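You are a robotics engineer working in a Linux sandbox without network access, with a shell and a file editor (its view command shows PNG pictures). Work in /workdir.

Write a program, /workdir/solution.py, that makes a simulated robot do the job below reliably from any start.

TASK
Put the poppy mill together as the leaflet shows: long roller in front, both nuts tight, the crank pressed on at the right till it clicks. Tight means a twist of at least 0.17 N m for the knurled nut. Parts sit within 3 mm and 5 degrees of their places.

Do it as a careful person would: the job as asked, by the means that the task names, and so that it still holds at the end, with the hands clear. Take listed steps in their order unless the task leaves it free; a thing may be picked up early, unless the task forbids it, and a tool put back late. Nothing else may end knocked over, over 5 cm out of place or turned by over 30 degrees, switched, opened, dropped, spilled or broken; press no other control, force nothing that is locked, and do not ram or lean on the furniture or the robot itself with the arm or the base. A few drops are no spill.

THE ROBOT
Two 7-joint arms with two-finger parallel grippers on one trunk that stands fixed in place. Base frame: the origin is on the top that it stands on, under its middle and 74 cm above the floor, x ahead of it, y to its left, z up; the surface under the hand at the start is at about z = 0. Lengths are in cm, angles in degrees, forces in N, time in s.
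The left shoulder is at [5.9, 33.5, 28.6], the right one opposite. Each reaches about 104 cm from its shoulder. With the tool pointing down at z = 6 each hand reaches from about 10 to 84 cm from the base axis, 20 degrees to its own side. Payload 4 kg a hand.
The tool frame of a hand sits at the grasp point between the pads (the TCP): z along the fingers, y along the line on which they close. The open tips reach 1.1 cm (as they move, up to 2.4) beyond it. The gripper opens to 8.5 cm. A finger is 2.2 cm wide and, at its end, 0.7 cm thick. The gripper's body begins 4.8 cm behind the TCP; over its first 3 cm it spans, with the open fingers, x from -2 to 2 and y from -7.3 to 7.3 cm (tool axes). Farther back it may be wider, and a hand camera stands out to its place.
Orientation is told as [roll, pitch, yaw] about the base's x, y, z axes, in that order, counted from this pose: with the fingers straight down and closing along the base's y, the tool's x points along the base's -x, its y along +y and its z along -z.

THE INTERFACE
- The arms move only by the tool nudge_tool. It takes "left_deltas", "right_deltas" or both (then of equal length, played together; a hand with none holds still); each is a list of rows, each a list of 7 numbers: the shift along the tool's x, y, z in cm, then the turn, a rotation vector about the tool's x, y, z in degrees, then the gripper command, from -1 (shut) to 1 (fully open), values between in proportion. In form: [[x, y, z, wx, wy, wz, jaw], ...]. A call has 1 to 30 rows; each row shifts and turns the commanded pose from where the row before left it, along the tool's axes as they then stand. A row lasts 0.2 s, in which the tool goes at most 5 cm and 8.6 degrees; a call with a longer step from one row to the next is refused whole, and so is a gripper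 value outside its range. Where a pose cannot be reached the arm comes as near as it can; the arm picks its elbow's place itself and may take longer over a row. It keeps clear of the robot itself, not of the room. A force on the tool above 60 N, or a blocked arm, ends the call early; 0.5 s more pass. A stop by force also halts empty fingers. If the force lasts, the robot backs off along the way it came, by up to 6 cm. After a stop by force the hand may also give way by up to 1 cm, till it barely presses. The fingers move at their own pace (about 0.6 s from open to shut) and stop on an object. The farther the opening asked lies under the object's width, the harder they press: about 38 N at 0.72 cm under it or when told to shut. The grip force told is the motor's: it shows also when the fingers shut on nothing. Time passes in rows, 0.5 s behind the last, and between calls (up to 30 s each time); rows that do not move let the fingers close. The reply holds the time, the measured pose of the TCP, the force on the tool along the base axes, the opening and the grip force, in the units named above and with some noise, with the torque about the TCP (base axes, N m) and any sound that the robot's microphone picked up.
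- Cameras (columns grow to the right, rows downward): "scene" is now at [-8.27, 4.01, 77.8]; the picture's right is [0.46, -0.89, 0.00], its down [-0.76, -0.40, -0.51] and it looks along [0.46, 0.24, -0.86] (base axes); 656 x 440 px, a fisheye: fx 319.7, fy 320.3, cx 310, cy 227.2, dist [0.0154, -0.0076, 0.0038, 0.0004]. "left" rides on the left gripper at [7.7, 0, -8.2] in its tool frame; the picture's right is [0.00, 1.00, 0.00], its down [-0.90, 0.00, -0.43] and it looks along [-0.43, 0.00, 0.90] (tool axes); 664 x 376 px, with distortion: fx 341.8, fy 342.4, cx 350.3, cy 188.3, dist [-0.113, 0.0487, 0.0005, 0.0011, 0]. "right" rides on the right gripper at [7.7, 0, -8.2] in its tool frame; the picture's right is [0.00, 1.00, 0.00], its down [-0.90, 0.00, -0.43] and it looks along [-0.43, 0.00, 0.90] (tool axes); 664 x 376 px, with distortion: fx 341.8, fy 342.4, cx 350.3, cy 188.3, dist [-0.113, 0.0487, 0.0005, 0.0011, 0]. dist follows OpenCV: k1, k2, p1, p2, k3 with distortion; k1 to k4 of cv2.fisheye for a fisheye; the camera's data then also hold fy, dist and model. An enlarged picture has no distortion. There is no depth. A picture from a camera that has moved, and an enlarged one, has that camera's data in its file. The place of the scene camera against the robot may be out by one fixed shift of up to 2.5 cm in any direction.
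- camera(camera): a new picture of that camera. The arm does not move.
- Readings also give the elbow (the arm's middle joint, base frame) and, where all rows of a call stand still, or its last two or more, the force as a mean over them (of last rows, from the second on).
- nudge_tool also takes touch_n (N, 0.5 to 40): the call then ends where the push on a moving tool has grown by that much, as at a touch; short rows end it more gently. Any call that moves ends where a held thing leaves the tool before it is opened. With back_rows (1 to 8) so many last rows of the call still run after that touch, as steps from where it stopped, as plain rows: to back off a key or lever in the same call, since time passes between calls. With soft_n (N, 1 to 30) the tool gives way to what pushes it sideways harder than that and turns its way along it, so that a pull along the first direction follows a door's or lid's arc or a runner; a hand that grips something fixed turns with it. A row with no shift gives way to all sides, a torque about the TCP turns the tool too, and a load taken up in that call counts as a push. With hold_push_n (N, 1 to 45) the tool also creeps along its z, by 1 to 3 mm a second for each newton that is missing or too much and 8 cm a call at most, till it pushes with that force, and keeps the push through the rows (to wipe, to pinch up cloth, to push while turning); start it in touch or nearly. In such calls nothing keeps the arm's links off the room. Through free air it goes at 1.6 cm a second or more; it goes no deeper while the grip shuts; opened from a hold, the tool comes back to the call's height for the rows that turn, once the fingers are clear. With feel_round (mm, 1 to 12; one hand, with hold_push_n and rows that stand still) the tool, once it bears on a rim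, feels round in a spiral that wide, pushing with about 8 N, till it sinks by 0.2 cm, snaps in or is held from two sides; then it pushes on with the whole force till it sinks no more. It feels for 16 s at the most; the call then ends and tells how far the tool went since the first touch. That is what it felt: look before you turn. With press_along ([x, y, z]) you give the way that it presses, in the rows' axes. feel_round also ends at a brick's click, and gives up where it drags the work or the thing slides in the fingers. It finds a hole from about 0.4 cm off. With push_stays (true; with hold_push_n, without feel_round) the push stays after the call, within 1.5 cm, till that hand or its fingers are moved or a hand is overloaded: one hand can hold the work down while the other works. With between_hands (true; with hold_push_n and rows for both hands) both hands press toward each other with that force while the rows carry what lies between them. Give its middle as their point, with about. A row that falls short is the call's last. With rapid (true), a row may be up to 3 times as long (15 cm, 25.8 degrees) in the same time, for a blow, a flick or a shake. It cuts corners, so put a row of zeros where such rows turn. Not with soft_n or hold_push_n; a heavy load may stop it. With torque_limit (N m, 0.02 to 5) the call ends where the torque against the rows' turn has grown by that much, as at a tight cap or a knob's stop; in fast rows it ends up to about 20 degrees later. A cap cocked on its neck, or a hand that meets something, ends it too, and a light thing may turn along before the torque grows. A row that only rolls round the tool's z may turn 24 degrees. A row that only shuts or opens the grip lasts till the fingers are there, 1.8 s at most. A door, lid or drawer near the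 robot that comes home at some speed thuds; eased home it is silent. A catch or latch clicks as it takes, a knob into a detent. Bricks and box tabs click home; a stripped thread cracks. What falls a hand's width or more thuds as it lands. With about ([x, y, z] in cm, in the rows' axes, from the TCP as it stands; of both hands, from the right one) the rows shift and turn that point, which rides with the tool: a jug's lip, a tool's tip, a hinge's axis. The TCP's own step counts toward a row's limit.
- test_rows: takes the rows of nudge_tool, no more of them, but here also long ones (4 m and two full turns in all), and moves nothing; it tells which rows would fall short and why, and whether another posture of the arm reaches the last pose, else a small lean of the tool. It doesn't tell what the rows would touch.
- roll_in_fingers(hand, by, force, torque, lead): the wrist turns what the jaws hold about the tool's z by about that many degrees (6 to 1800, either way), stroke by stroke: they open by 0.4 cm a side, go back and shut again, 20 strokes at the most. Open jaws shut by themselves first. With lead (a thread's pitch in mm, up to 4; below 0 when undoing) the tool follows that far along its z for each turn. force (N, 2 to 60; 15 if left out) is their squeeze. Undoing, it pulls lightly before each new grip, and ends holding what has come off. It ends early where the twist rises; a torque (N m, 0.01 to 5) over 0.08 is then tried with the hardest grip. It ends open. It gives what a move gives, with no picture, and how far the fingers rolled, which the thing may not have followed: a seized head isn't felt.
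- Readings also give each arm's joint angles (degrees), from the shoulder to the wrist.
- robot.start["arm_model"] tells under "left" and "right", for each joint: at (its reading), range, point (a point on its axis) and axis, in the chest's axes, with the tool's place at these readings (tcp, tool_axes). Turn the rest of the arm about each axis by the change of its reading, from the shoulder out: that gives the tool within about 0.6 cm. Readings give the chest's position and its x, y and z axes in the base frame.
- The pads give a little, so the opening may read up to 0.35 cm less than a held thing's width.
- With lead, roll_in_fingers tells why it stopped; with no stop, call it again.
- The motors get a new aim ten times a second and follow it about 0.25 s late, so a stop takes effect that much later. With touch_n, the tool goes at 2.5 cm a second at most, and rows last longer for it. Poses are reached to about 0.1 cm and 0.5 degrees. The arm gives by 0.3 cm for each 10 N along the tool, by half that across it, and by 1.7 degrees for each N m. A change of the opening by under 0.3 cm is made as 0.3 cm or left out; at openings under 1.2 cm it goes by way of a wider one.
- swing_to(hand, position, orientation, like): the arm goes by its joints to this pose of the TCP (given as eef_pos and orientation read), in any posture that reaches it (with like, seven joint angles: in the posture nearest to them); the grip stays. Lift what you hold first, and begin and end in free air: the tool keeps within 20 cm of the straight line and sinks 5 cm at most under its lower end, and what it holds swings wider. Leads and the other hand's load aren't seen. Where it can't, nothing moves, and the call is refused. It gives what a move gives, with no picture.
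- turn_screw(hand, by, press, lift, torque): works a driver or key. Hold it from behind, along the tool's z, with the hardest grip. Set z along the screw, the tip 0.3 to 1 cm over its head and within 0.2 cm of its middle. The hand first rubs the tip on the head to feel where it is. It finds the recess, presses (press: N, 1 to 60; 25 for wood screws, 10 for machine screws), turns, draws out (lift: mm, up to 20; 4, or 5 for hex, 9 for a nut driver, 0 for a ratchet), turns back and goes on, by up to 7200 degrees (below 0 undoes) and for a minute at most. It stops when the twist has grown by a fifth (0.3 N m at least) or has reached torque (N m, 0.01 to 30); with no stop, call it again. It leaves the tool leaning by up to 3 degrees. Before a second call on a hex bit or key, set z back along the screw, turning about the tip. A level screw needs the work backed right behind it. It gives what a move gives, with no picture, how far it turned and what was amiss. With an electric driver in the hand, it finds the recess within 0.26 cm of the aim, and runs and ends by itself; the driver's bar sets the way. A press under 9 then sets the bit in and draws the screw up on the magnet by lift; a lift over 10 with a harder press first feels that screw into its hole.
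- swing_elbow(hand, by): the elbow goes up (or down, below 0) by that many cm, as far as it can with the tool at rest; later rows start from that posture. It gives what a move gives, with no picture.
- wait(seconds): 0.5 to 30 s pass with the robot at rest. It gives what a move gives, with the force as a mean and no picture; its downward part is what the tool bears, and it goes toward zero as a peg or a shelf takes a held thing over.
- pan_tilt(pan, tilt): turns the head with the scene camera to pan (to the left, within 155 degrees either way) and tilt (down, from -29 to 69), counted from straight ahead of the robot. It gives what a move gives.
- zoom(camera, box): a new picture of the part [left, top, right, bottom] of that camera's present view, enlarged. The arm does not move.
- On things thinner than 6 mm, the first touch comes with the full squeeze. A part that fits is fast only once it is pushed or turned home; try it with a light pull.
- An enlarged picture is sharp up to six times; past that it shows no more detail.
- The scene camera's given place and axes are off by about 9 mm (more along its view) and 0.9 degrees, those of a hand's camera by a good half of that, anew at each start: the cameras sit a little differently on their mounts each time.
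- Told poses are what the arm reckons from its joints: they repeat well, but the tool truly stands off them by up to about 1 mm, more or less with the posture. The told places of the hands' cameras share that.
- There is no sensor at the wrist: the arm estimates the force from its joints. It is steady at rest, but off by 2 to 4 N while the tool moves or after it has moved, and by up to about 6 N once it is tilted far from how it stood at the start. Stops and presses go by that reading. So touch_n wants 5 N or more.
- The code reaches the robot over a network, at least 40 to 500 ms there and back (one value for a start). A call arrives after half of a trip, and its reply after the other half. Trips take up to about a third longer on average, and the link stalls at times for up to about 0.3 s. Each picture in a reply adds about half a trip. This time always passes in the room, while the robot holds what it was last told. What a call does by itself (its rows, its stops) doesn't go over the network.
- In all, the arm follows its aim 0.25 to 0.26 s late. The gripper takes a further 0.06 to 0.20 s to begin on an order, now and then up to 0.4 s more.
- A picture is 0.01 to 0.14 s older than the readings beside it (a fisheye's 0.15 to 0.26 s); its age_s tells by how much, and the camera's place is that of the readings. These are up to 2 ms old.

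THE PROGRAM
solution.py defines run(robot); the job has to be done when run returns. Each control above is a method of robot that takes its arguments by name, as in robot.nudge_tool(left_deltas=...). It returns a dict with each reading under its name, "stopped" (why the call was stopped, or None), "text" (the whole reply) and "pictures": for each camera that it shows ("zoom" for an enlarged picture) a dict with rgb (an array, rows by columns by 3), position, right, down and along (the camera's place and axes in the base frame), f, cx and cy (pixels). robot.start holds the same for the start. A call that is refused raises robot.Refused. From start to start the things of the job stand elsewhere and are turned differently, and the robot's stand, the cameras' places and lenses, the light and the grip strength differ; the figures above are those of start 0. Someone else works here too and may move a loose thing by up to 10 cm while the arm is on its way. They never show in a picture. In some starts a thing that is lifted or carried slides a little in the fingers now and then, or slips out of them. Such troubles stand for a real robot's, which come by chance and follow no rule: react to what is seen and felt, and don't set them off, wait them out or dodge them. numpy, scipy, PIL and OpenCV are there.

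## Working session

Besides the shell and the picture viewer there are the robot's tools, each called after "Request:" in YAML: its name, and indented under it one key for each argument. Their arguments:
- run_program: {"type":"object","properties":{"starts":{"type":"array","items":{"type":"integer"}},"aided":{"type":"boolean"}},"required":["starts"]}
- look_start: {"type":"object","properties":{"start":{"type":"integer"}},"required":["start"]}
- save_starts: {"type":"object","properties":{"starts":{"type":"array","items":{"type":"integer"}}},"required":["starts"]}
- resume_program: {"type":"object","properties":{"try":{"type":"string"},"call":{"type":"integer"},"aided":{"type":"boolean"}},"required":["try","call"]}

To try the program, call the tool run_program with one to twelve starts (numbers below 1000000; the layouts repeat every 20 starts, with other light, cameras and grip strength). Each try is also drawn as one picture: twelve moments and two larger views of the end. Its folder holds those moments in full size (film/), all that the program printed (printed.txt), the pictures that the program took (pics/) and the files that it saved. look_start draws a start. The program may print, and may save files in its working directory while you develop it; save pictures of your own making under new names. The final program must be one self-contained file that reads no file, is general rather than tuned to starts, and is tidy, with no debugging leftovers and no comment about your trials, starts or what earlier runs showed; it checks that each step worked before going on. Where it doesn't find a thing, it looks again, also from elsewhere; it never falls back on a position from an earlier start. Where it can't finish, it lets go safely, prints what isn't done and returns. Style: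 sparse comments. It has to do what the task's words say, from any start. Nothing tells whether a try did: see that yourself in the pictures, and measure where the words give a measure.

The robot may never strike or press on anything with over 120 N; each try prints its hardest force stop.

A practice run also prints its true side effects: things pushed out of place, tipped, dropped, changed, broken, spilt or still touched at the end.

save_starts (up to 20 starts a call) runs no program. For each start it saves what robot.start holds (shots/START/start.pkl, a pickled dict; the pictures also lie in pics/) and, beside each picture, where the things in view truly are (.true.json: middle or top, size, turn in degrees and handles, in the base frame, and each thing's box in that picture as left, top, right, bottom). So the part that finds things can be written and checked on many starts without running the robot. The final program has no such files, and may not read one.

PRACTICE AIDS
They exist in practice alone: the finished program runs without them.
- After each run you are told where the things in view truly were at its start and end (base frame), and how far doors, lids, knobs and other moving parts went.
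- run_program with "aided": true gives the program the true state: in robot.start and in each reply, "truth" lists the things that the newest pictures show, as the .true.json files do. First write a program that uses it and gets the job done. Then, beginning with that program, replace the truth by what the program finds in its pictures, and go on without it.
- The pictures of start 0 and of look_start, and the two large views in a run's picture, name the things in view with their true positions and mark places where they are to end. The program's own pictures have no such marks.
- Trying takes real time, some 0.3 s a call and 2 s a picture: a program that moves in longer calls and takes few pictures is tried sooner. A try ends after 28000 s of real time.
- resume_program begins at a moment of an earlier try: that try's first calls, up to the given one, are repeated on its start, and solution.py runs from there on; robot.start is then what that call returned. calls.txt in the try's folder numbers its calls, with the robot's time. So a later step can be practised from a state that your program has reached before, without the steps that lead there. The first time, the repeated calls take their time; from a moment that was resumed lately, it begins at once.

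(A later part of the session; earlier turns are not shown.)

Request:
run_program:
  starts: [6,7,8,9,10,11,12]

```text
start 6: the program ran to its end; ended at 137 s after 67 calls; force stops 0; side effects: none; picture: runs/024_start6/film.png
truly, at the start (base frame, cm): meal scuttle middle [22.7, -9.9, 2.5], turned 119.0 degrees; long roller middle [31.7, -33.6, 2.8], turned 23.0 degrees; short roller middle [24.5, -35.2, 2.8], turned 23.0 degrees; axle keeper middle [48.3, -6.2, 1.6], turned 174.0 degrees; axle keeper middle [22.2, 3.1, 1.6], turned -74.0 degrees; seed hopper middle [53.8, 13.0, 4.3], turned 164.0 degrees; hopper cover middle [46.7, -26.9, 1.8], turned -112.0 degrees; knurled nut middle [42.7, 11.9, 0.8], turned -104.0 degrees; knurled nut middle [39.2, 20.3, 0.8], turned -93.0 degrees; mill crank middle [44.7, -42.1, 1.1], turned 142.0 degrees; roller rest middle [27.9, -33.7, 1.6], turned -67.0 degrees
truly, at the end (base frame, cm): meal scuttle middle [22.7, -9.9, 2.5], turned 119.0 degrees; long roller middle [31.7, -33.6, 2.8], turned 23.0 degrees; short roller middle [24.5, -35.2, 2.8], turned 23.0 degrees; axle keeper middle [48.3, -6.2, 1.6], turned 174.0 degrees; axle keeper middle [22.2, 3.1, 1.6], turned -74.0 degrees; seed hopper middle [53.8, 13.0, 4.3], turned 164.0 degrees; hopper cover middle [46.7, -26.9, 1.8], turned -112.0 degrees; knurled nut middle [42.7, 11.9, 0.8], turned -104.0 degrees; knurled nut middle [39.2, 20.3, 0.8], turned -93.0 degrees; mill crank middle [44.7, -42.1, 1.1], turned 142.0 degrees
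[67] END

start 7: the program ran to its end; ended at 92 s after 52 calls; force stops 0; side effects: none; picture: runs/024_start7/film.png
truly, at the start (base frame, cm): meal scuttle middle [26.3, 7.1, 2.5], turned 172.0 degrees; long roller middle [31.0, -30.8, 2.8], turned 1.0 degrees; short roller middle [23.8, -29.5, 2.8], turned 1.0 degrees; axle keeper middle [46.7, 34.3, 1.6], turned 106.0 degrees; axle keeper middle [21.6, 25.9, 1.6], turned -35.0 degrees; seed hopper middle [47.4, 12.9, 4.3], turned -109.0 degrees; hopper cover middle [21.0, -13.3, 1.8], turned 11.0 degrees; knurled nut middle [36.7, 16.7, 0.8], turned -105.0 degrees; knurled nut middle [50.6, 23.7, 0.8], turned -57.0 degrees; mill crank middle [31.0, -52.3, 1.1], turned -19.0 degrees; leaflet middle [61.5, -35.4, 13.3], turned -84.0 degrees; roller rest middle [27.5, -29.5, 1.6], turned -89.0 degrees
truly, at the end (base frame, cm): meal scuttle middle [26.3, 7.1, 2.5], turned 172.0 degrees; long roller middle [31.0, -30.8, 2.8], turned 1.0 degrees; short roller middle [23.8, -29.5, 2.8], turned 1.0 degrees; axle keeper middle [46.7, 34.3, 1.6], turned 106.0 degrees; axle keeper middle [21.6, 25.9, 1.6], turned -35.0 degrees; seed hopper middle [47.4, 12.9, 4.3], turned -109.0 degrees; hopper cover middle [21.0, -13.3, 1.8], turned 11.0 degrees; knurled nut middle [36.7, 16.7, 0.8], turned -105.0 degrees; knurled nut middle [50.6, 23.7, 0.8], turned -57.0 degrees; mill crank middle [31.0, -52.3, 1.1], turned -19.0 degrees
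[52] END

start 8: the program ran to its end; ended at 108 s after 65 calls; force stops 0; side effects: none; picture: runs/024_start8/film.png
truly, at the start (base frame, cm): meal scuttle middle [26.8, 25.4, 2.5], turned -121.0 degrees; long roller middle [27.0, -24.6, 2.8], turned 37.0 degrees; short roller middle [20.4, -27.8, 2.8], turned 37.0 degrees; axle keeper middle [50.0, 2.1, 1.6], turned 85.0 degrees; axle keeper middle [40.1, 19.0, 1.6], turned 77.0 degrees; seed hopper middle [21.9, -3.4, 4.3], turned 86.0 degrees; hopper cover middle [39.9, -33.1, 1.8], turned 8.0 degrees; knurled nut middle [34.8, 7.1, 0.8], turned 76.0 degrees; knurled nut middle [47.4, 16.3, 0.8], turned 171.0 degrees; mill crank middle [20.5, -44.9, 1.1], turned 98.0 degrees; leaflet middle [65.6, -38.8, 13.3], turned -95.0 degrees; roller rest middle [23.3, -25.6, 1.6], turned -53.0 degrees
truly, at the end (base frame, cm): meal scuttle middle [26.8, 25.4, 2.5], turned -121.0 degrees; long roller middle [27.0, -24.6, 2.8], turned 37.0 degrees; short roller middle [20.4, -27.8, 2.8], turned 37.0 degrees; axle keeper middle [50.0, 2.1, 1.6], turned 85.0 degrees; axle keeper middle [40.1, 19.0, 1.6], turned 77.0 degrees; seed hopper middle [21.9, -3.4, 4.3], turned 86.0 degrees; hopper cover middle [39.9, -33.1, 1.8], turned 8.0 degrees; knurled nut middle [34.8, 7.1, 0.8], turned 76.0 degrees; knurled nut middle [47.4, 16.3, 0.8], turned 171.0 degrees; mill crank middle [20.5, -44.9, 1.1], turned 98.0 degrees
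[65] END

start 9: the program ran to its end; ended at 105 s after 50 calls; force stops 0; side effects: none; picture: runs/024_start9/film.png
truly, at the start (base frame, cm): meal scuttle middle [21.5, -7.3, 2.5], turned -10.0 degrees; long roller middle [26.3, -33.2, 2.8], turned -31.0 degrees; short roller middle [20.8, -28.3, 2.8], turned -31.0 degrees; axle keeper middle [43.2, 7.3, 1.6], turned 86.0 degrees; axle keeper middle [8.0, -5.8, 1.6], turned 162.0 degrees; seed hopper middle [24.0, 17.8, 4.3], turned 179.0 degrees; hopper cover middle [44.8, -38.6, 1.8], turned 142.0 degrees; knurled nut middle [45.0, 13.2, 0.8], turned -122.0 degrees; knurled nut middle [34.8, 23.2, 0.8], turned -85.0 degrees; mill crank middle [30.9, -47.5, 2.9], turned 179.0 degrees; leaflet middle [65.8, -42.9, 13.3], turned -86.0 degrees
truly, at the end (base frame, cm): meal scuttle middle [21.5, -7.3, 2.5], turned -10.0 degrees; long roller middle [26.3, -33.2, 2.8], turned -31.0 degrees; short roller middle [20.8, -28.3, 2.8], turned -31.0 degrees; axle keeper middle [43.2, 7.3, 1.6], turned 86.0 degrees; axle keeper middle [8.0, -5.8, 1.6], turned 162.0 degrees; seed hopper middle [24.0, 17.8, 4.3], turned 179.0 degrees; hopper cover middle [44.8, -38.6, 1.8], turned 142.0 degrees; knurled nut middle [45.0, 13.2, 0.8], turned -122.0 degrees; knurled nut middle [34.8, 23.2, 0.8], turned -85.0 degrees; mill crank middle [30.9, -47.5, 2.9], turned 179.0 degrees
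[50] END

start 10: the program ran to its end; ended at 103 s after 54 calls; force stops 0; side effects: none; picture: runs/024_start10/film.png
truly, at the start (base frame, cm): meal scuttle middle [24.0, -2.1, 2.5], turned -98.0 degrees; long roller middle [22.1, -25.6, 2.8], turned -11.0 degrees; short roller middle [15.3, -22.9, 2.8], turned -11.0 degrees; axle keeper middle [25.2, 13.1, 1.6], turned -35.0 degrees; axle keeper middle [33.7, 18.8, 1.6], turned 160.0 degrees; seed hopper middle [56.2, 8.7, 4.3], turned -110.0 degrees; hopper cover middle [37.6, -28.4, 1.8], turned 169.0 degrees; knurled nut middle [39.5, 10.2, 0.8], turned 119.0 degrees; knurled nut middle [27.7, 24.1, 0.8], turned -65.0 degrees; mill crank middle [37.7, -48.0, 2.9], turned -153.0 degrees; roller rest middle [18.9, -23.6, 1.6], turned -101.0 degrees; leaflet middle [64.3, -43.5, 13.3], turned -85.0 degrees
truly, at the end (base frame, cm): meal scuttle middle [24.0, -2.1, 2.5], turned -98.0 degrees; long roller middle [22.1, -25.6, 2.8], turned -11.0 degrees; short roller middle [15.3, -22.9, 2.8], turned -11.0 degrees; axle keeper middle [25.2, 13.1, 1.6], turned -35.0 degrees; axle keeper middle [33.7, 18.8, 1.6], turned 160.0 degrees; seed hopper middle [56.2, 8.7, 4.3], turned -110.0 degrees; hopper cover middle [37.6, -28.4, 1.8], turned 169.0 degrees; knurled nut middle [39.5, 10.2, 0.8], turned 119.0 degrees; knurled nut middle [27.7, 24.1, 0.8], turned -65.0 degrees; mill crank middle [37.7, -48.0, 2.9], turned -153.0 degrees
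[54] END

start 11: the program ran to its end; ended at 93 s after 51 calls; force stops 0; side effects: none; picture: runs/024_start11/film.png
truly, at the start (base frame, cm): meal scuttle middle [50.3, -12.3, 2.5], turned 149.0 degrees; long roller middle [68.8, -14.8, 2.8], turned 108.0 degrees; short roller middle [69.7, -22.0, 2.8], turned 108.0 degrees; axle keeper middle [27.5, -16.0, 1.6], turned 59.0 degrees; axle keeper middle [39.9, 0.5, 1.6], turned 47.0 degrees; seed hopper middle [28.0, 12.1, 4.3], turned -169.0 degrees; hopper cover middle [75.7, 7.9, 1.8], turned -139.0 degrees; knurled nut middle [26.1, -5.1, 0.8], turned 123.0 degrees; knurled nut middle [21.4, -8.8, 0.8], turned 85.0 degrees; mill crank middle [79.9, -9.7, 2.9], turned -83.0 degrees; roller rest middle [68.6, -18.6, 1.6], turned 18.0 degrees
truly, at the end (base frame, cm): meal scuttle middle [50.3, -12.3, 2.5], turned 149.0 degrees; long roller middle [68.8, -14.8, 2.8], turned 108.0 degrees; short roller middle [69.7, -22.0, 2.8], turned 108.0 degrees; axle keeper middle [27.5, -16.0, 1.6], turned 59.0 degrees; axle keeper middle [39.9, 0.5, 1.6], turned 47.0 degrees; seed hopper middle [28.0, 12.1, 4.3], turned -169.0 degrees; hopper cover middle [75.7, 7.9, 1.8], turned -139.0 degrees; knurled nut middle [26.1, -5.1, 0.8], turned 123.0 degrees; knurled nut middle [21.4, -8.8, 0.8], turned 85.0 degrees; mill crank middle [79.9, -9.7, 2.9], turned -83.0 degrees
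[51] END

start 12: the program ran to its end; ended at 82 s after 51 calls; force stops 0; side effects: none; picture: runs/024_start12/film.png
truly, at the start (base frame, cm): meal scuttle middle [16.8, -5.8, 2.5], turned -62.0 degrees; long roller middle [44.9, -32.1, 2.8], turned -3.0 degrees; short roller middle [37.7, -30.3, 2.8], turned -3.0 degrees; axle keeper middle [39.8, 7.4, 1.6], turned -9.0 degrees; axle keeper middle [24.8, 16.6, 1.6], turned -34.0 degrees; seed hopper middle [50.4, 14.9, 4.3], turned -20.0 degrees; hopper cover middle [55.3, -8.1, 1.8], turned -3.0 degrees; knurled nut middle [34.1, 18.0, 0.8], turned -90.0 degrees; knurled nut middle [23.1, 24.5, 0.8], turned 13.0 degrees; mill crank middle [36.5, -47.7, 1.1], turned -53.0 degrees; roller rest middle [41.4, -30.5, 1.6], turned -93.0 degrees; leaflet middle [62.2, -40.6, 13.3], turned -83.0 degrees
truly, at the end (base frame, cm): meal scuttle middle [16.8, -5.8, 2.5], turned -62.0 degrees; long roller middle [44.9, -32.1, 2.8], turned -3.0 degrees; short roller middle [37.7, -30.3, 2.8], turned -3.0 degrees; axle keeper middle [39.8, 7.4, 1.6], turned -9.0 degrees; axle keeper middle [24.8, 16.6, 1.6], turned -34.0 degrees; seed hopper middle [50.4, 14.9, 4.3], turned -20.0 degrees; hopper cover middle [55.3, -8.1, 1.8], turned -3.0 degrees; knurled nut middle [34.1, 18.0, 0.8], turned -90.0 degrees; knurled nut middle [23.1, 24.5, 0.8], turned 13.0 degrees; mill crank middle [36.5, -47.7, 1.1], turned -53.0 degrees
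[51] END
```

Request:
run_program:
  starts: [13,14,15,16,17,18,19]

```text
start 13: the program ran to its end; ended at 121 s after 54 calls; force stops 0; side effects: none; picture: runs/025_start13/film.png
truly, at the start (base frame, cm): meal scuttle middle [29.6, 24.3, 2.5], turned -171.0 degrees; long roller middle [21.4, -8.7, 2.8], turned 26.0 degrees; short roller middle [14.3, -10.7, 2.8], turned 26.0 degrees; axle keeper middle [22.2, 6.2, 1.6], turned 92.0 degrees; axle keeper middle [19.3, 12.7, 1.6], turned 30.0 degrees; seed hopper middle [37.4, 44.4, 4.3], turned 110.0 degrees; hopper cover middle [37.5, -28.2, 1.8], turned -178.0 degrees; knurled nut middle [44.4, 24.5, 0.8], turned 35.0 degrees; knurled nut middle [38.8, 24.3, 0.8], turned -146.0 degrees; mill crank middle [19.5, -32.7, 1.1], turned -46.0 degrees; roller rest middle [17.6, -9.0, 1.6], turned -64.0 degrees; leaflet middle [64.8, -31.3, 13.3], turned -83.0 degrees
truly, at the end (base frame, cm): meal scuttle middle [29.6, 24.3, 2.5], turned -171.0 degrees; long roller middle [21.4, -8.7, 2.8], turned 26.0 degrees; short roller middle [14.3, -10.7, 2.8], turned 26.0 degrees; axle keeper middle [22.2, 6.2, 1.6], turned 92.0 degrees; axle keeper middle [19.3, 12.7, 1.6], turned 30.0 degrees; seed hopper middle [37.4, 44.4, 4.3], turned 110.0 degrees; hopper cover middle [37.5, -28.2, 1.8], turned -178.0 degrees; knurled nut middle [44.4, 24.5, 0.8], turned 35.0 degrees; knurled nut middle [38.8, 24.3, 0.8], turned -146.0 degrees; mill crank middle [19.5, -32.7, 1.1], turned -46.0 degrees
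[54] END

start 14: the program ran to its end; ended at 106 s after 54 calls; force stops 0; side effects: none; picture: runs/025_start14/film.png
truly, at the start (base frame, cm): meal scuttle middle [17.5, 17.1, 2.5], turned -80.0 degrees; long roller middle [25.6, -26.5, 2.8], turned 32.0 degrees; short roller middle [18.8, -29.2, 2.8], turned 32.0 degrees; axle keeper middle [25.2, -11.5, 1.6], turned 76.0 degrees; axle keeper middle [30.7, 23.3, 1.6], turned -36.0 degrees; seed hopper middle [49.5, 8.0, 4.3], turned 49.0 degrees; hopper cover middle [40.8, -34.4, 1.8], turned -2.0 degrees; knurled nut middle [31.8, 14.2, 0.8], turned -105.0 degrees; knurled nut middle [40.5, 28.6, 0.8], turned -79.0 degrees; mill crank middle [25.2, -42.1, 1.1], turned 91.0 degrees; leaflet middle [62.7, -29.3, 13.3], turned -85.0 degrees; roller rest middle [21.9, -27.2, 1.6], turned -58.0 degrees
truly, at the end (base frame, cm): meal scuttle middle [17.5, 17.1, 2.5], turned -80.0 degrees; long roller middle [25.6, -26.5, 2.8], turned 32.0 degrees; short roller middle [18.8, -29.2, 2.8], turned 32.0 degrees; axle keeper middle [25.2, -11.5, 1.6], turned 76.0 degrees; axle keeper middle [30.7, 23.3, 1.6], turned -36.0 degrees; seed hopper middle [49.5, 8.0, 4.3], turned 49.0 degrees; hopper cover middle [40.8, -34.4, 1.8], turned -2.0 degrees; knurled nut middle [31.8, 14.2, 0.8], turned -105.0 degrees; knurled nut middle [40.5, 28.6, 0.8], turned -79.0 degrees; mill crank middle [25.2, -42.1, 1.1], turned 91.0 degrees
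[54] END

start 15: the program ran to its end; ended at 102 s after 56 calls; force stops 0; side effects: none; picture: runs/025_start15/film.png
truly, at the start (base frame, cm): meal scuttle middle [16.0, 5.1, 2.5], turned 155.0 degrees; long roller middle [21.4, -23.0, 2.8], turned -13.0 degrees; short roller middle [14.7, -20.0, 2.8], turned -13.0 degrees; axle keeper middle [29.4, 33.1, 1.6], turned -170.0 degrees; axle keeper middle [16.4, 32.9, 1.6], turned 100.0 degrees; seed hopper middle [16.9, 23.6, 4.3], turned 81.0 degrees; hopper cover middle [36.7, -29.4, 1.8], turned -77.0 degrees; knurled nut middle [26.4, 18.3, 0.8], turned 179.0 degrees; knurled nut middle [34.8, 31.2, 0.8], turned 47.0 degrees; mill crank middle [16.5, -36.3, 2.9], turned 178.0 degrees; leaflet middle [56.4, -26.6, 13.3], turned -92.0 degrees; roller rest middle [18.3, -20.8, 1.6], turned -103.0 degrees
truly, at the end (base frame, cm): meal scuttle middle [16.0, 5.1, 2.5], turned 155.0 degrees; long roller middle [21.4, -23.0, 2.8], turned -13.0 degrees; short roller middle [14.7, -20.0, 2.8], turned -13.0 degrees; axle keeper middle [29.4, 33.1, 1.6], turned -170.0 degrees; axle keeper middle [16.4, 32.9, 1.6], turned 100.0 degrees; seed hopper middle [16.9, 23.6, 4.3], turned 81.0 degrees; hopper cover middle [36.7, -29.4, 1.8], turned -77.0 degrees; knurled nut middle [26.4, 18.3, 0.8], turned 179.0 degrees; knurled nut middle [34.8, 31.2, 0.8], turned 47.0 degrees; mill crank middle [16.5, -36.3, 2.9], turned 178.0 degrees
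[56] END

start 16: the program ran to its end; ended at 91 s after 51 calls; force stops 0; side effects: none; picture: runs/025_start16/film.png
truly, at the start (base frame, cm): meal scuttle middle [15.5, 1.7, 2.5], turned 135.0 degrees; long roller middle [24.3, -21.1, 2.8], turned -35.0 degrees; short roller middle [19.2, -15.9, 2.8], turned -35.0 degrees; axle keeper middle [16.3, 15.1, 1.6], turned 97.0 degrees; axle keeper middle [32.6, 38.9, 1.6], turned -15.0 degrees; seed hopper middle [23.3, 29.4, 4.3], turned -88.0 degrees; hopper cover middle [41.2, -25.8, 1.8], turned -75.0 degrees; knurled nut middle [38.2, 20.1, 0.8], turned -177.0 degrees; knurled nut middle [22.1, 38.0, 0.8], turned 167.0 degrees; mill crank middle [24.7, -35.0, 1.1], turned 11.0 degrees; leaflet middle [61.4, -29.3, 13.3], turned -89.0 degrees; roller rest middle [22.2, -17.9, 1.6], turned -125.0 degrees
truly, at the end (base frame, cm): meal scuttle middle [15.5, 1.7, 2.5], turned 135.0 degrees; long roller middle [24.3, -21.1, 2.8], turned -35.0 degrees; short roller middle [19.2, -15.9, 2.8], turned -35.0 degrees; axle keeper middle [16.3, 15.1, 1.6], turned 97.0 degrees; axle keeper middle [32.6, 38.9, 1.6], turned -15.0 degrees; seed hopper middle [23.3, 29.4, 4.3], turned -88.0 degrees; hopper cover middle [41.2, -25.8, 1.8], turned -75.0 degrees; knurled nut middle [38.2, 20.1, 0.8], turned -177.0 degrees; knurled nut middle [22.1, 38.0, 0.8], turned 167.0 degrees; mill crank middle [24.7, -35.0, 1.1], turned 11.0 degrees
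[51] END

start 17: the program ran to its end; ended at 93 s after 50 calls; force stops 0; side effects: none; picture: runs/025_start17/film.png
truly, at the start (base frame, cm): meal scuttle middle [34.6, 4.8, 2.5], turned 98.0 degrees; long roller middle [41.0, -28.7, 2.8], turned 22.0 degrees; short roller middle [33.8, -30.0, 2.8], turned 22.0 degrees; axle keeper middle [42.7, 23.3, 1.6], turned 156.0 degrees; axle keeper middle [31.9, 25.3, 1.6], turned 99.0 degrees; seed hopper middle [19.4, -8.2, 4.3], turned -99.0 degrees; hopper cover middle [58.4, -2.9, 1.8], turned 105.0 degrees; knurled nut middle [34.1, 17.5, 0.8], turned -118.0 degrees; knurled nut middle [31.3, 33.4, 0.8], turned 89.0 degrees; mill crank middle [24.1, -43.6, 1.1], turned -3.0 degrees; roller rest middle [37.2, -28.7, 1.6], turned -68.0 degrees; leaflet middle [62.1, -39.2, 13.3], turned -85.0 degrees
truly, at the end (base frame, cm): meal scuttle middle [34.6, 4.8, 2.5], turned 98.0 degrees; long roller middle [41.0, -28.7, 2.8], turned 22.0 degrees; short roller middle [33.8, -30.0, 2.8], turned 22.0 degrees; axle keeper middle [42.7, 23.3, 1.6], turned 156.0 degrees; axle keeper middle [31.9, 25.3, 1.6], turned 99.0 degrees; seed hopper middle [19.4, -8.2, 4.3], turned -99.0 degrees; hopper cover middle [58.4, -2.9, 1.8], turned 105.0 degrees; knurled nut middle [34.1, 17.5, 0.8], turned -118.0 degrees; knurled nut middle [31.3, 33.4, 0.8], turned 89.0 degrees; mill crank middle [24.1, -43.6, 1.1], turned -3.0 degrees
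[50] END

start 18: the program ran to its end; ended at 105 s after 60 calls; force stops 0; side effects: none; picture: runs/025_start18/film.png
truly, at the start (base frame, cm): meal scuttle middle [11.1, 13.4, 2.5], turned -96.0 degrees; long roller middle [26.2, -28.7, 2.8], turned 25.0 degrees; short roller middle [19.1, -30.5, 2.8], turned 25.0 degrees; axle keeper middle [30.8, 23.1, 1.6], turned -169.0 degrees; axle keeper middle [32.1, 9.7, 1.6], turned -97.0 degrees; seed hopper middle [46.5, -2.2, 4.3], turned -20.0 degrees; hopper cover middle [10.8, -12.2, 1.8], turned -112.0 degrees; knurled nut middle [25.5, 15.7, 0.8], turned 162.0 degrees; knurled nut middle [24.3, 20.8, 0.8], turned -53.0 degrees; leaflet middle [49.7, -40.7, 13.3], turned -87.0 degrees; roller rest middle [22.4, -28.9, 1.6], turned -65.0 degrees
truly, at the end (base frame, cm): meal scuttle middle [11.1, 13.4, 2.5], turned -96.0 degrees; long roller middle [26.2, -28.7, 2.8], turned 25.0 degrees; short roller middle [19.1, -30.5, 2.8], turned 25.0 degrees; axle keeper middle [30.8, 23.1, 1.6], turned -169.0 degrees; axle keeper middle [32.1, 9.7, 1.6], turned -97.0 degrees; seed hopper middle [46.5, -2.2, 4.3], turned -20.0 degrees; hopper cover middle [10.8, -12.2, 1.8], turned -112.0 degrees; knurled nut middle [25.5, 15.7, 0.8], turned 162.0 degrees; knurled nut middle [24.3, 20.8, 0.8], turned -53.0 degrees; mill crank middle [18.0, -44.6, 1.1], turned -176.0 degrees; leaflet middle [49.7, -40.7, 13.3], turned -87.0 degrees
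[60] END

start 19: the program ran to its end; ended at 118 s after 57 calls; force stops 0; side effects: none; picture: runs/025_start19/film.png
truly, at the start (base frame, cm): meal scuttle middle [25.3, 40.1, 2.5], turned 99.0 degrees; long roller middle [15.9, -20.0, 2.8], turned 9.0 degrees; short roller middle [8.6, -19.6, 2.8], turned 9.0 degrees; axle keeper middle [23.3, 6.3, 1.6], turned -149.0 degrees; axle keeper middle [56.9, 11.5, 1.6], turned -172.0 degrees; seed hopper middle [12.4, 15.2, 4.3], turned 83.0 degrees; hopper cover middle [32.4, -23.5, 1.8], turned -22.0 degrees; knurled nut middle [44.2, 13.0, 0.8], turned -54.0 degrees; knurled nut middle [30.4, 16.9, 0.8], turned -58.0 degrees; mill crank middle [18.1, -39.7, 2.9], turned 174.0 degrees
truly, at the end (base frame, cm): meal scuttle middle [25.3, 40.1, 2.5], turned 99.0 degrees; long roller middle [15.9, -20.0, 2.8], turned 9.0 degrees; short roller middle [8.6, -19.6, 2.8], turned 9.0 degrees; axle keeper middle [23.3, 6.3, 1.6], turned -149.0 degrees; axle keeper middle [56.9, 11.5, 1.6], turned -172.0 degrees; seed hopper middle [12.4, 15.2, 4.3], turned 83.0 degrees; hopper cover middle [32.4, -23.5, 1.8], turned -22.0 degrees; knurled nut middle [44.2, 13.0, 0.8], turned -54.0 degrees; knurled nut middle [30.4, 16.9, 0.8], turned -58.0 degrees; mill crank middle [18.1, -39.7, 2.9], turned 174.0 degrees
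[57] END
```

```bash
cd /workdir; ls; wc -l src/*.py dev/*.py; ls runs | tail -30
```

```text
dev
pics
runs
shots
solution.py
src
start0
   177 src/a_geom.py
   178 src/b_parts.py
   297 src/c_vision.py
   279 src/d_arm.py
   356 src/e_bench.py
   308 src/f_handle.py
   191 src/g_job.py
    29 dev/b1.py
    31 dev/b2.py
    15 dev/b3.py
    27 dev/c1.py
    11 dev/c2.py
    21 dev/col0.py
   160 dev/dims.py
    15 dev/e1.py
    23 dev/e2.py
    28 dev/e3.py
    31 dev/e4.py
    18 dev/e5.py
    47 dev/e6.py
    10 dev/e7.py
    40 dev/env.py
    21 dev/g1.py
    45 dev/g2.py
    13 dev/g3.py
    35 dev/g4.py
    25 dev/g5.py
    85 dev/hooks.py
     9 dev/joints.py
    50 dev/lib0.py
    61 dev/main.py
    12 dev/mont.py
    26 dev/r1.py
    20 dev/r2.py
    41 dev/r3.py
    17 dev/r4.py
    12 dev/sh.py
    11 dev/sub.py
    23 dev/t1.py
    13 dev/x1.py
    17 dev/x2.py
    15 dev/x3.py
  2843 total
017_start0
018_start0
019_start1
019_start2
019_start3
019_start4
019_start5
019_start6
020_start1
020_start2
020_start3
020_start4
020_start5
020_start6
021_start3
022_start6
024_start10
024_start11
024_start12
024_start6
024_start7
024_start8
024_start9
025_start13
025_start14
025_start15
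025_start16
025_start17
025_start18
025_start19
```

```bash
cd /workdir; cat src/a_geom.py src/b_parts.py
```

```text
"""Puts the poppy mill together. Lengths are in cm, angles in degrees, poses are 4 x 4 matrices."""
import collections
import functools
import itertools
import re

import cv2
import numpy as np
from scipy.spatial import ConvexHull, cKDTree
from scipy.spatial.transform import Rotation


# ---------------------------------------------------------------- poses

def pose(shift=(0, 0, 0), turn=(0, 0, 0)):
    T = np.eye(4)
    T[:3, :3] = cv2.Rodrigues(np.radians(np.asarray(turn, float)))[0]
    T[:3, 3] = shift
    return T


def at(x=0.0, y=0.0, z=0.0):
    return pose((x, y, z))


def rot_x(angle):
    return pose(turn=(angle, 0, 0))


def rot_y(angle):
    return pose(turn=(0, angle, 0))


def rot_z(angle):
    return pose(turn=(0, 0, angle))


def inv(T):
    out = np.eye(4)
    out[:3, :3] = T[:3, :3].T
    out[:3, 3] = -T[:3, :3].T @ T[:3, 3]
    return out


def apply(T, points):
    return np.asarray(points, float) @ T[:3, :3].T + T[:3, 3]


def shifted(T, by):
    out = T.copy()
    out[:3, 3] += by
    return out


def turn_of(T):
    return Rotation.from_matrix(T[:3, :3]).as_rotvec(degrees=True)


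def apart(A, B):
    return np.linalg.norm(A[:3, 3] - B[:3, 3]), np.linalg.norm(turn_of(inv(A) @ B))


def unit(v):
    return v / np.maximum(np.linalg.norm(v, axis=-1, keepdims=True), 1e-9)


# ---------------------------------------------------------------- meshes

def rect(x0, x1, y0, y1, z):
    return [(x0, y0, z), (x1, y0, z), (x1, y1, z), (x0, y1, z)]


def loft(rings, colour, place=np.eye(4)):
    return apply(place, np.array(rings, float)), colour


def box(xs, ys, zs, colour):
    return loft([rect(*sorted(xs), *sorted(ys), z) for z in sorted(zs)], colour)


def trunk(profile, colour):
    return loft([rect(-x, x, -y, y, z) for x, y, z in profile], colour)


def lathe(profile, colour, place=np.eye(4), n=24):
    a = np.arange(n) * 2 * np.pi / n
    grow = 2 / (1 + np.cos(np.pi / n))
    return loft([np.c_[grow * r * np.cos(a), grow * r * np.sin(a), np.full(n, z)] for r, z in profile], colour, place)


def prism(outline, ys, colour):
    """An outline in x and z, counterclockwise, drawn out along y."""
    return loft([[(x, y, z) for x, z in outline] for y in sorted(ys, reverse=True)], colour)


class Shape:
    def __init__(self, solids):
        verts, faces, colours, base = [], [], [], 0
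        for rings, colour in solids:
            k, n = rings.shape[:2]
            ids = base + np.arange(k * n).reshape(k, n)
            new = [ids[0, ::-1], ids[-1]]
            new += [np.array([ids[i, j], ids[i, (j + 1) % n], ids[i + 1, (j + 1) % n], ids[i + 1, j]])
                    for i in range(k - 1) for j in range(n)]
            verts.append(rings.reshape(-1, 3))
            faces += new
            colours += [colour] * len(new)
            base += k * n
        self.verts = V = np.vstack(verts)
        self.colours = np.array(colours)
        self.tris = np.array([(f[0], f[i], f[i + 1]) for f in faces for i in range(1, len(f) - 1)])
        self.owner = np.repeat(np.arange(len(faces)), [len(f) - 2 for f in faces])
        span = np.cross(V[self.tris[:, 1]] - V[self.tris[:, 0]], V[self.tris[:, 2]] - V[self.tris[:, 0]])
        total = np.zeros((len(faces), 3))
        np.add.at(total, self.owner, span)
        self.normals = unit(total)
        self.offsets = np.sum(self.normals * V[[f[0] for f in faces]], 1)
        self.areas = np.sum(span * self.normals[self.owner], 1) / 2
        sides = {(f[i - 1], f[i]): k for k, f in enumerate(faces) for i in range(len(f))}
        self.edges = np.array([(a, b, k, sides[b, a]) for (a, b), k in sides.items() if a < b])
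        self.sharp = np.sum(self.normals[self.edges[:, 2]] * self.normals[self.edges[:, 3]], 1) < 0.8
        self.middle = (V.min(0) + V.max(0)) / 2
        self.radius = np.linalg.norm(V - self.middle, axis=1).max()
        self.skins = {}

    def outline(self, eye, step):
        """Evenly spread spots on the edges that face the eye: vertex, vertex, share."""
        front = self.normals @ eye > self.offsets
        a, b, left, right = self.edges.T
        seen = (front[left] != front[right]) | (self.sharp & front[left])
        a, b = a[seen], b[seen]
        length = np.linalg.norm(self.verts[b] - self.verts[a], axis=1)
        ends = np.cumsum(length)
        spots = np.arange(step / 2, ends[-1], step)
        k = np.searchsorted(ends, spots)
        return a[k], b[k], 1 - (ends[k] - spots) / length[k]

    def hides(self, eye, points, slack=0.06):
        out = np.zeros(len(points), bool)
        rays = points - eye
        reach = np.linalg.norm(rays, axis=1)
        near = np.linalg.norm(np.cross(rays, self.middle - eye), axis=1) < self.radius * reach
        front = (self.normals @ eye > self.offsets)[self.owner]
        if not near.any() or not front.any():
            return out
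        rays = (rays[near] * (1 - slack / reach[near])[:, None]).astype(np.float32)
        a, b, c = (self.verts[self.tris[front, i]] - eye for i in range(3))
        sign = np.sign(self.areas[front])
        face = self.owner[front]
        hit = rays @ self.normals[face].T.astype(np.float32) < self.offsets[face] - self.normals[face] @ eye
        for p, q in ((a, b), (b, c), (c, a)):
            hit &= rays @ (np.cross(p, q) * sign[:, None]).T.astype(np.float32) < 0
        out[near] = hit @ sign > 0.5
        return out

    def skin(self, step):
        """Points spread over the surface, and the face of each."""
        if step not in self.skins:
            ends = np.cumsum(np.abs(self.areas))
            k = np.searchsorted(ends, np.arange(step ** 2 / 2, ends[-1], step ** 2))
            k = k[self.areas[k] > 0]
            w = np.arange(len(k))[:, None] * [0.7548777, 0.5698403] % 1
            w = np.where(w.sum(1, keepdims=True) > 1, 1 - w, w)
            a, b, c = (self.verts[self.tris[k, i]] for i in range(3))
            self.skins[step] = a + (b - a) * w[:, :1] + (c - a) * w[:, 1:], self.owner[k]
        return self.skins[step]

    def corners(self):
        return self.verts[ConvexHull(self.verts).vertices]

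    def cloud(self):
        step = max(0.5, self.radius / 20)
        ends = self.verts[self.edges[self.sharp, :2]]
        rims = [np.linspace(a, b, int(np.linalg.norm(b - a) / (0.6 * step)) + 1, endpoint=False) for a, b in ends]
        return np.vstack([self.skin(step)[0], self.verts] + rims)


# ---------------------------------------------------------------- the mill and its parts
# The body's frame lies on the table under its middle: x to its back, y to its left.

FLOOR, WALL_TOP, SLOT_X, AXLE_Z, STUD_Y, STUD_TOP, LEDGE_Z = 1.15, 12.17, 1.86, 9.57, 5.7, 14.05, 11.53
KEEPER_LEG, KEEPER_TOP, HOPPER_TOP, COVER_LIP, AXLE_END, CRANK_SEAT = 2.04, 3.2, 8.45, 0.79, 9.0, 7.35
KEEPER_Z, NUT_Z, SCUTTLE_X, PITCH, TIGHT = 10.18, 13.38, -0.38, 0.1, 0.27
ALONG_Y = rot_x(-90)
Z = np.array([0.0, 0.0, 1.0])


def slotted_wall(half, foot, top, slot_x, slot_z, ys):
    outline = [(-half, foot), (half, foot), (half, top)]
    for x in (slot_x, -slot_x):
        outline += [(x + 0.65, top), (x + 0.45, top - 0.2), (x + 0.45, slot_z),
                    (x - 0.45, slot_z), (x - 0.45, top - 0.2), (x - 0.65, top)]
    return prism(outline + [(-half, top)], ys, "wood")


def body_solids():
    solids = [box((-6.8, 6.8), (-7, 7), (0, FLOOR), "wood"), box((5.6, 6.8), (-4, 4), (FLOOR, 6.5), "wood")]
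    for y in (1, -1):
        solids += [slotted_wall(6.8, FLOOR, WALL_TOP, SLOT_X, AXLE_Z - 0.4, (4 * y, 7 * y)),
                   lathe([(0.3, WALL_TOP), (0.3, STUD_TOP - 0.1), (0.2, STUD_TOP)], "steel", at(y=STUD_Y * y), 12),
                   box((-1.15, 1.15), (7 * y, 9.16 * y), (0, 0.27), "steel")]
        for x in (1, -1):
            solids += [box((4.46 * x, 6.8 * x), (2.84 * y, 4 * y), (10.38, LEDGE_Z), "steel"),
                       box((6.16 * x, 6.8 * x), (2.84 * y, 4 * y), (LEDGE_Z, 12.42), "steel")]
    return solids


def roller_solids(end):
    return [lathe([(1.65, -3.9), (1.8, -3.75), (1.8, 3.75), (1.65, 3.9)], "stone", ALONG_Y, 36),
            lathe([(0.4, 3.9), (0.4, 6.1), (0.3, 6.2)], "steel", ALONG_Y, 12),
            lathe([(0.3, -end), (0.4, 0.1 - end), (0.4, -3.9)], "steel", ALONG_Y, 12)]


def keeper_solids():
    legs = [prism([(x - 0.27, 0), (x + 0.27, 0), (x + 0.39, 0.16), (x + 0.39, KEEPER_LEG), (x - 0.39, KEEPER_LEG),
                   (x - 0.39, 0.16)], (-1.19, 1.19), "black") for x in (SLOT_X, -SLOT_X)]
    return legs + [box((-3.38, 3.38), (-1.19, 1.19), (KEEPER_LEG, KEEPER_TOP), "black"),
                   lathe([(0.35, KEEPER_LEG - 0.001), (0.35, KEEPER_TOP + 0.001)], "black", n=16)]


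def tip_reach(opening):
    return np.sqrt(5.715 ** 2 - (opening / 2 - 0.59) ** 2) - 3.19


def pinches(spot, across, width, depths, cost=0.0):
    """Grips that close along one line, from all round it: tool pose in the part's frame, width, cost."""
    across = np.array(across, float)
    first = np.cross(across, [1, 0, 0] if abs(across[2]) > 0.9 else [0, 0, 1])
    out = []
    for sign, angle, (rank, depth) in itertools.product((1, -1), range(0, 360, 15), enumerate(depths)):
        z = apply(pose(turn=across * angle), unit(first))
        G = np.eye(4)
        G[:3, :3] = np.c_[np.cross(sign * across, z), sign * across, z]
        G[:3, 3] = spot + z * (depth - tip_reach(width))
        out.append((G, width, cost + 0.6 * rank))
    return out


def round_pinches(spot, width, depths, step, cost=0.0):
    return [grip for a in np.radians(np.arange(0, 180, step))
            for grip in pinches(spot, (np.cos(a), np.sin(a), 0), width, depths, cost)]


class Kind:
    """turns: how many turns about z look alike. lies: the ways it can lie on the table, the usual ones first."""

    def __init__(self, solids, colour, turns=1, lies=(np.eye(4),), usual=1, grips=(), perch=None):
        self.shape, self.colour, self.turns, self.usual, self.grips = Shape(solids), colour, turns, usual, list(grips)
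        self.lies = [shifted(T, -apply(T, self.shape.middle) * [1, 1, 0] - Z * apply(T, self.shape.verts)[:, 2].min())
                     for T in lies]
        self.alike, self.on_table = [rot_z(360 * k / turns) for k in range(turns)], self.lies
        if perch:
            self.lies = [at(z=perch)] + self.lies
            self.alike = [rot_y(angle) @ T for angle in range(0, 360, 15) for T in self.alike]

    def slants(self):
        """Tilts about its middle, some 30 degrees apart, for a part that has fallen on something."""
        heights = np.linspace(1, -1, 150)
        turns, ups = 2.39996 * np.arange(150), []
        for up in np.c_[np.sqrt(1 - heights ** 2)[:, None] * np.c_[np.cos(turns), np.sin(turns)], heights]:
            if all(other @ S[:3, :3] @ up < 0.87 for other in ups for S in self.alike):
                ups.append(up)
        return [pose(turn=Rotation.align_vectors(Z, up)[0].as_rotvec(degrees=True)) @ at(*-self.shape.middle) for up in ups]


UP, OVER, SIDE, END = np.eye(4), rot_x(180), rot_x(90), rot_y(90)
ROLLER_GRIPS = pinches((0, 0, 0), (1, 0, 0), 3.6, (0.9, 0.6))
KINDS = {
    "body": Kind(body_solids(), "wood"),
    "leaflet": Kind([prism([(-9.65, 0), (-9.3, 0), (4.2, 26.35), (3.85, 26.5)], (-21, 21), "paper"),
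                     box((-9.2, 9.65), (-21, 21), (0, 0.3), "paper")], "paper"),
    "rest": Kind([box((-6.2, 6.2), (-5.6, 5.6), (0, 0.45), "wood")]
                 + [slotted_wall(6.2, 0.45, 3.15, 3.6, 2.38, (4.2 * y, 5.6 * y)) for y in (1, -1)], "wood", 2),
    "scuttle": Kind(
        [trunk([(5.94, 3.78, 0), (5.94, 3.78, 4.9), (5.52, 3.41, 4.9), (5.52, 3.41, 0.42)], "walnut"),
         lathe([(0.56, 0), (0.56, 0.76), (0.95, 1.14), (0.95, 2.08), (0.77, 2.21)], "brass",
               at(-5.94, 0, 2.77) @ rot_y(-90), 16)],
        "walnut", 1, (UP, SIDE, rot_x(-90), OVER, END),
        grips=pinches((-5.77, 0, 4.4), (1, 0, 0), 0.45, (0.45,)) + pinches((0, 0, 3.2), (0, 1, 0), 7.7, (0.9,), 0.5)
        + pinches((5.77, 0, 3.7), (1, 0, 0), 0.45, (0.8,), 1)
        + [g for y in (1, -1) for g in pinches((-0.5, 3.62 * y, 3.7), (0, 1, 0), 0.45, (0.8,), 1)
           + pinches((0, 3.5 * y, 2.45), (0, 0, 1), 4.9, (1.2,), 1)]),
    "long roller": Kind(roller_solids(AXLE_END), "stone", 1, grips=ROLLER_GRIPS, perch=2.78),
    "short roller": Kind(roller_solids(6.2), "stone", 2, grips=ROLLER_GRIPS, perch=2.78),
    "keeper": Kind(keeper_solids(), "black", 2, (UP, SIDE, OVER, rot_y(60.5), END),
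                   grips=pinches((0, 0, 2.7), (0, 1, 0), 2.4, (0.5, 0.3))
                   + pinches((0, 0, 2.7), (1, 0, 0), 6.8, (0.5, 0.3), 1.5)),
    "nut": Kind([lathe([(0.32, 0.6), (0.32, 0), (0.8, 0), (0.8, 0.4), (1.24, 0.4), (1.24, 1.55), (0.32, 1.55), (0.32, 0.9)],
                       "brass")],
                "brass", 24, (UP, SIDE, OVER),
                grips=round_pinches((0, 0, 1), 2.45, (0.7, 0.45), 15)
                + [g for z in (0.6, 1.25) for g in round_pinches((0, 0, z), 2.45, (0.45,), 15, 1)]),
    "crank": Kind(
        [lathe([(0.42, 1.5), (0.42, 0), (1.08, 0), (1.08, 2.05), (0.93, 2.19)], "red"),
         box((0.89, 7.56), (-0.76, 0.76), (0.02, 0.54), "red"),
         lathe([(0.58, 0.54), (0.99, 1.51), (0.99, 5.53), (0.68, 5.79)], "wood", at(6.69))],
        "red", 1, (rot_x(89), rot_x(-89), UP), 3,
        grips=pinches((0, 0, 1.8), (1, 0, 0), 2.2, (0.85, 0.6)) + pinches((0, 0, 1.3), (1, 0, 0), 2.2, (0.6,))
        + pinches((0, 0, 1.3), (0, 1, 0), 2.2, (0.9, 0.6)) + pinches((0, 0, 1.8), (0, 1, 0), 2.2, (0.85,), 0.3)),
    "hopper": Kind(
        [trunk([(5.94, 3.88, 0), (5.94, 3.88, 0.38)], "steel"),
         trunk([(1.56, 3.88, 0.38), (5.59, 3.88, 7.28), (5.59, 3.88, HOPPER_TOP), (5.29, 3.58, HOPPER_TOP),
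                (5.29, 3.58, 7.25), (1.27, 3.56, 0.4)], "steel")],
        "steel", 2, (UP, SIDE, OVER, rot_y(87.6)),
        grips=pinches((0, 0, 7.2), (0, 1, 0), 7.8, (1.1,))
        + [g for y in (1, -1) for g in pinches((0, 3.73 * y, 7.2), (0, 1, 0), 0.3, (0.9,), 1)]),
    "cover": Kind(
        [trunk([(5.15, 3.45, 0), (5.15, 3.45, COVER_LIP)], "wood"), trunk([(5.8, 4.1, COVER_LIP), (5.8, 4.1, 1.23)], "wood"),
         lathe([(0.81, 1.23), (1.09, 1.94), (1.09, 3.15), (0.8, 3.47)], "wood")],
        "wood", 2, (UP, rot_x(146), rot_y(156)), grips=round_pinches((0, 0, 2.55), 2.2, (1.0, 0.7), 15)),
}
AXLE_STUB = Shape([lathe([(0.3, -AXLE_END), (0.4, 0.1 - AXLE_END), (0.4, -6.6)], "steel", ALONG_Y, 12)])
PARTS = {name: KINDS[name.rstrip(" 12")] for name in (
    "body", "leaflet", "scuttle", "crank", "long roller", "short roller", "rest", "cover", "hopper", "nut 1", "nut 2",
    "keeper 1", "keeper 2")}


# ---------------------------------------------------------------- the robot's shape

UPPER_ARM, FOREARM, WRIST = 42.08, 31.43, 30.95
POST = [lathe([(4.7, 0), (4.7, 4.6)], "black"), box((-3.5, 3.5), (-3.5, 3.5), (4.6, 9), "black"),
        box((-9, 7.6), (-2.9, 2.9), (9, 10.9), "black"),
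        loft([rect(-2.8, 1.2, -2, 2, 10.9), rect(-12, -8, -2, 2, 45)], "black")]
COLUMN = [(4.7, 0), (4.7, 20), (6.5, 24), (6.5, 35)]
UPPER_ARM_SHAPE = Shape([lathe([(7, 0), (6.5, UPPER_ARM + 5)], "paper", n=12)])
FOREARM_SHAPE = Shape([lathe([(6, 0), (5, FOREARM + 4)], "paper", n=12)])


def pad_shapes(opening):
    """The pads, and a sleeve over the part of them that the knuckles may hide."""
    tip, y = tip_reach(opening), opening / 2
    outline = [(-1.1, tip - 3.74), (1.1, tip - 3.74), (1.1, tip - 0.44), (0.97, tip - 0.13), (0.66, tip),
               (-0.66, tip), (-0.97, tip - 0.13), (-1.1, tip - 0.44)]
    pads = [prism(outline, (s * (y + a), s * (y + b)), "black") for s in (1, -1) for a, b in ((0, 0.153), (0.153, 0.667))]
    sleeves = [box((-1.3, 1.05), (s * (y - 0.1), s * (y + 0.8)), (tip - 4, tip - 2.5), "black") for s in (1, -1)]
    return Shape(pads), Shape(sleeves)


def hand_boxes(opening):
    """Rows of x, y and z limits in the tool's frame, for the half with y above 0; the finger comes first."""
    tip, y = tip_reach(opening), opening / 2
    return np.array([
        (-0.8, 0.8, y, y + 0.7, tip - 0.3, tip), (-1.1, 1.1, y, y + 0.7, tip - 3.75, tip - 0.25),
        (-0.75, 0.75, y + 0.7, y + 1.35, tip - 3.4, tip - 0.6), (-1.4, 1.4, y + 0.2, y + 1.5, tip - 5.2, tip - 3.3),
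        (-1.4, 1.4, y + 1.5, y + 3.2, tip - 5.4, tip - 3.8), (-2, 2, 0.3, max(y + 3.2, 5.3), -6, tip - 5.2),
        (-2, 2, 0, 7.3, -8.5, -4.8), (-3.8, 3.8, 0, 3.8, -22, -8.5), (-6.1, -3.7, 0, 1.9, -11.6, -7.4),
        (3.7, 9.8, 0, 1.5, -12.5, -7.6), (3.7, 8.2, 0, 4.7, -16.6, -13.4), (-4.5, 4.5, 0, 4.5, -34, -22)])


@functools.lru_cache(64)
def hand_shape(opening, boxes=None):
    return Shape([box(b[0:2], s * b[2:4], b[4:6], "black") for b in hand_boxes(opening)[:boxes] for s in (1, -1)])
```

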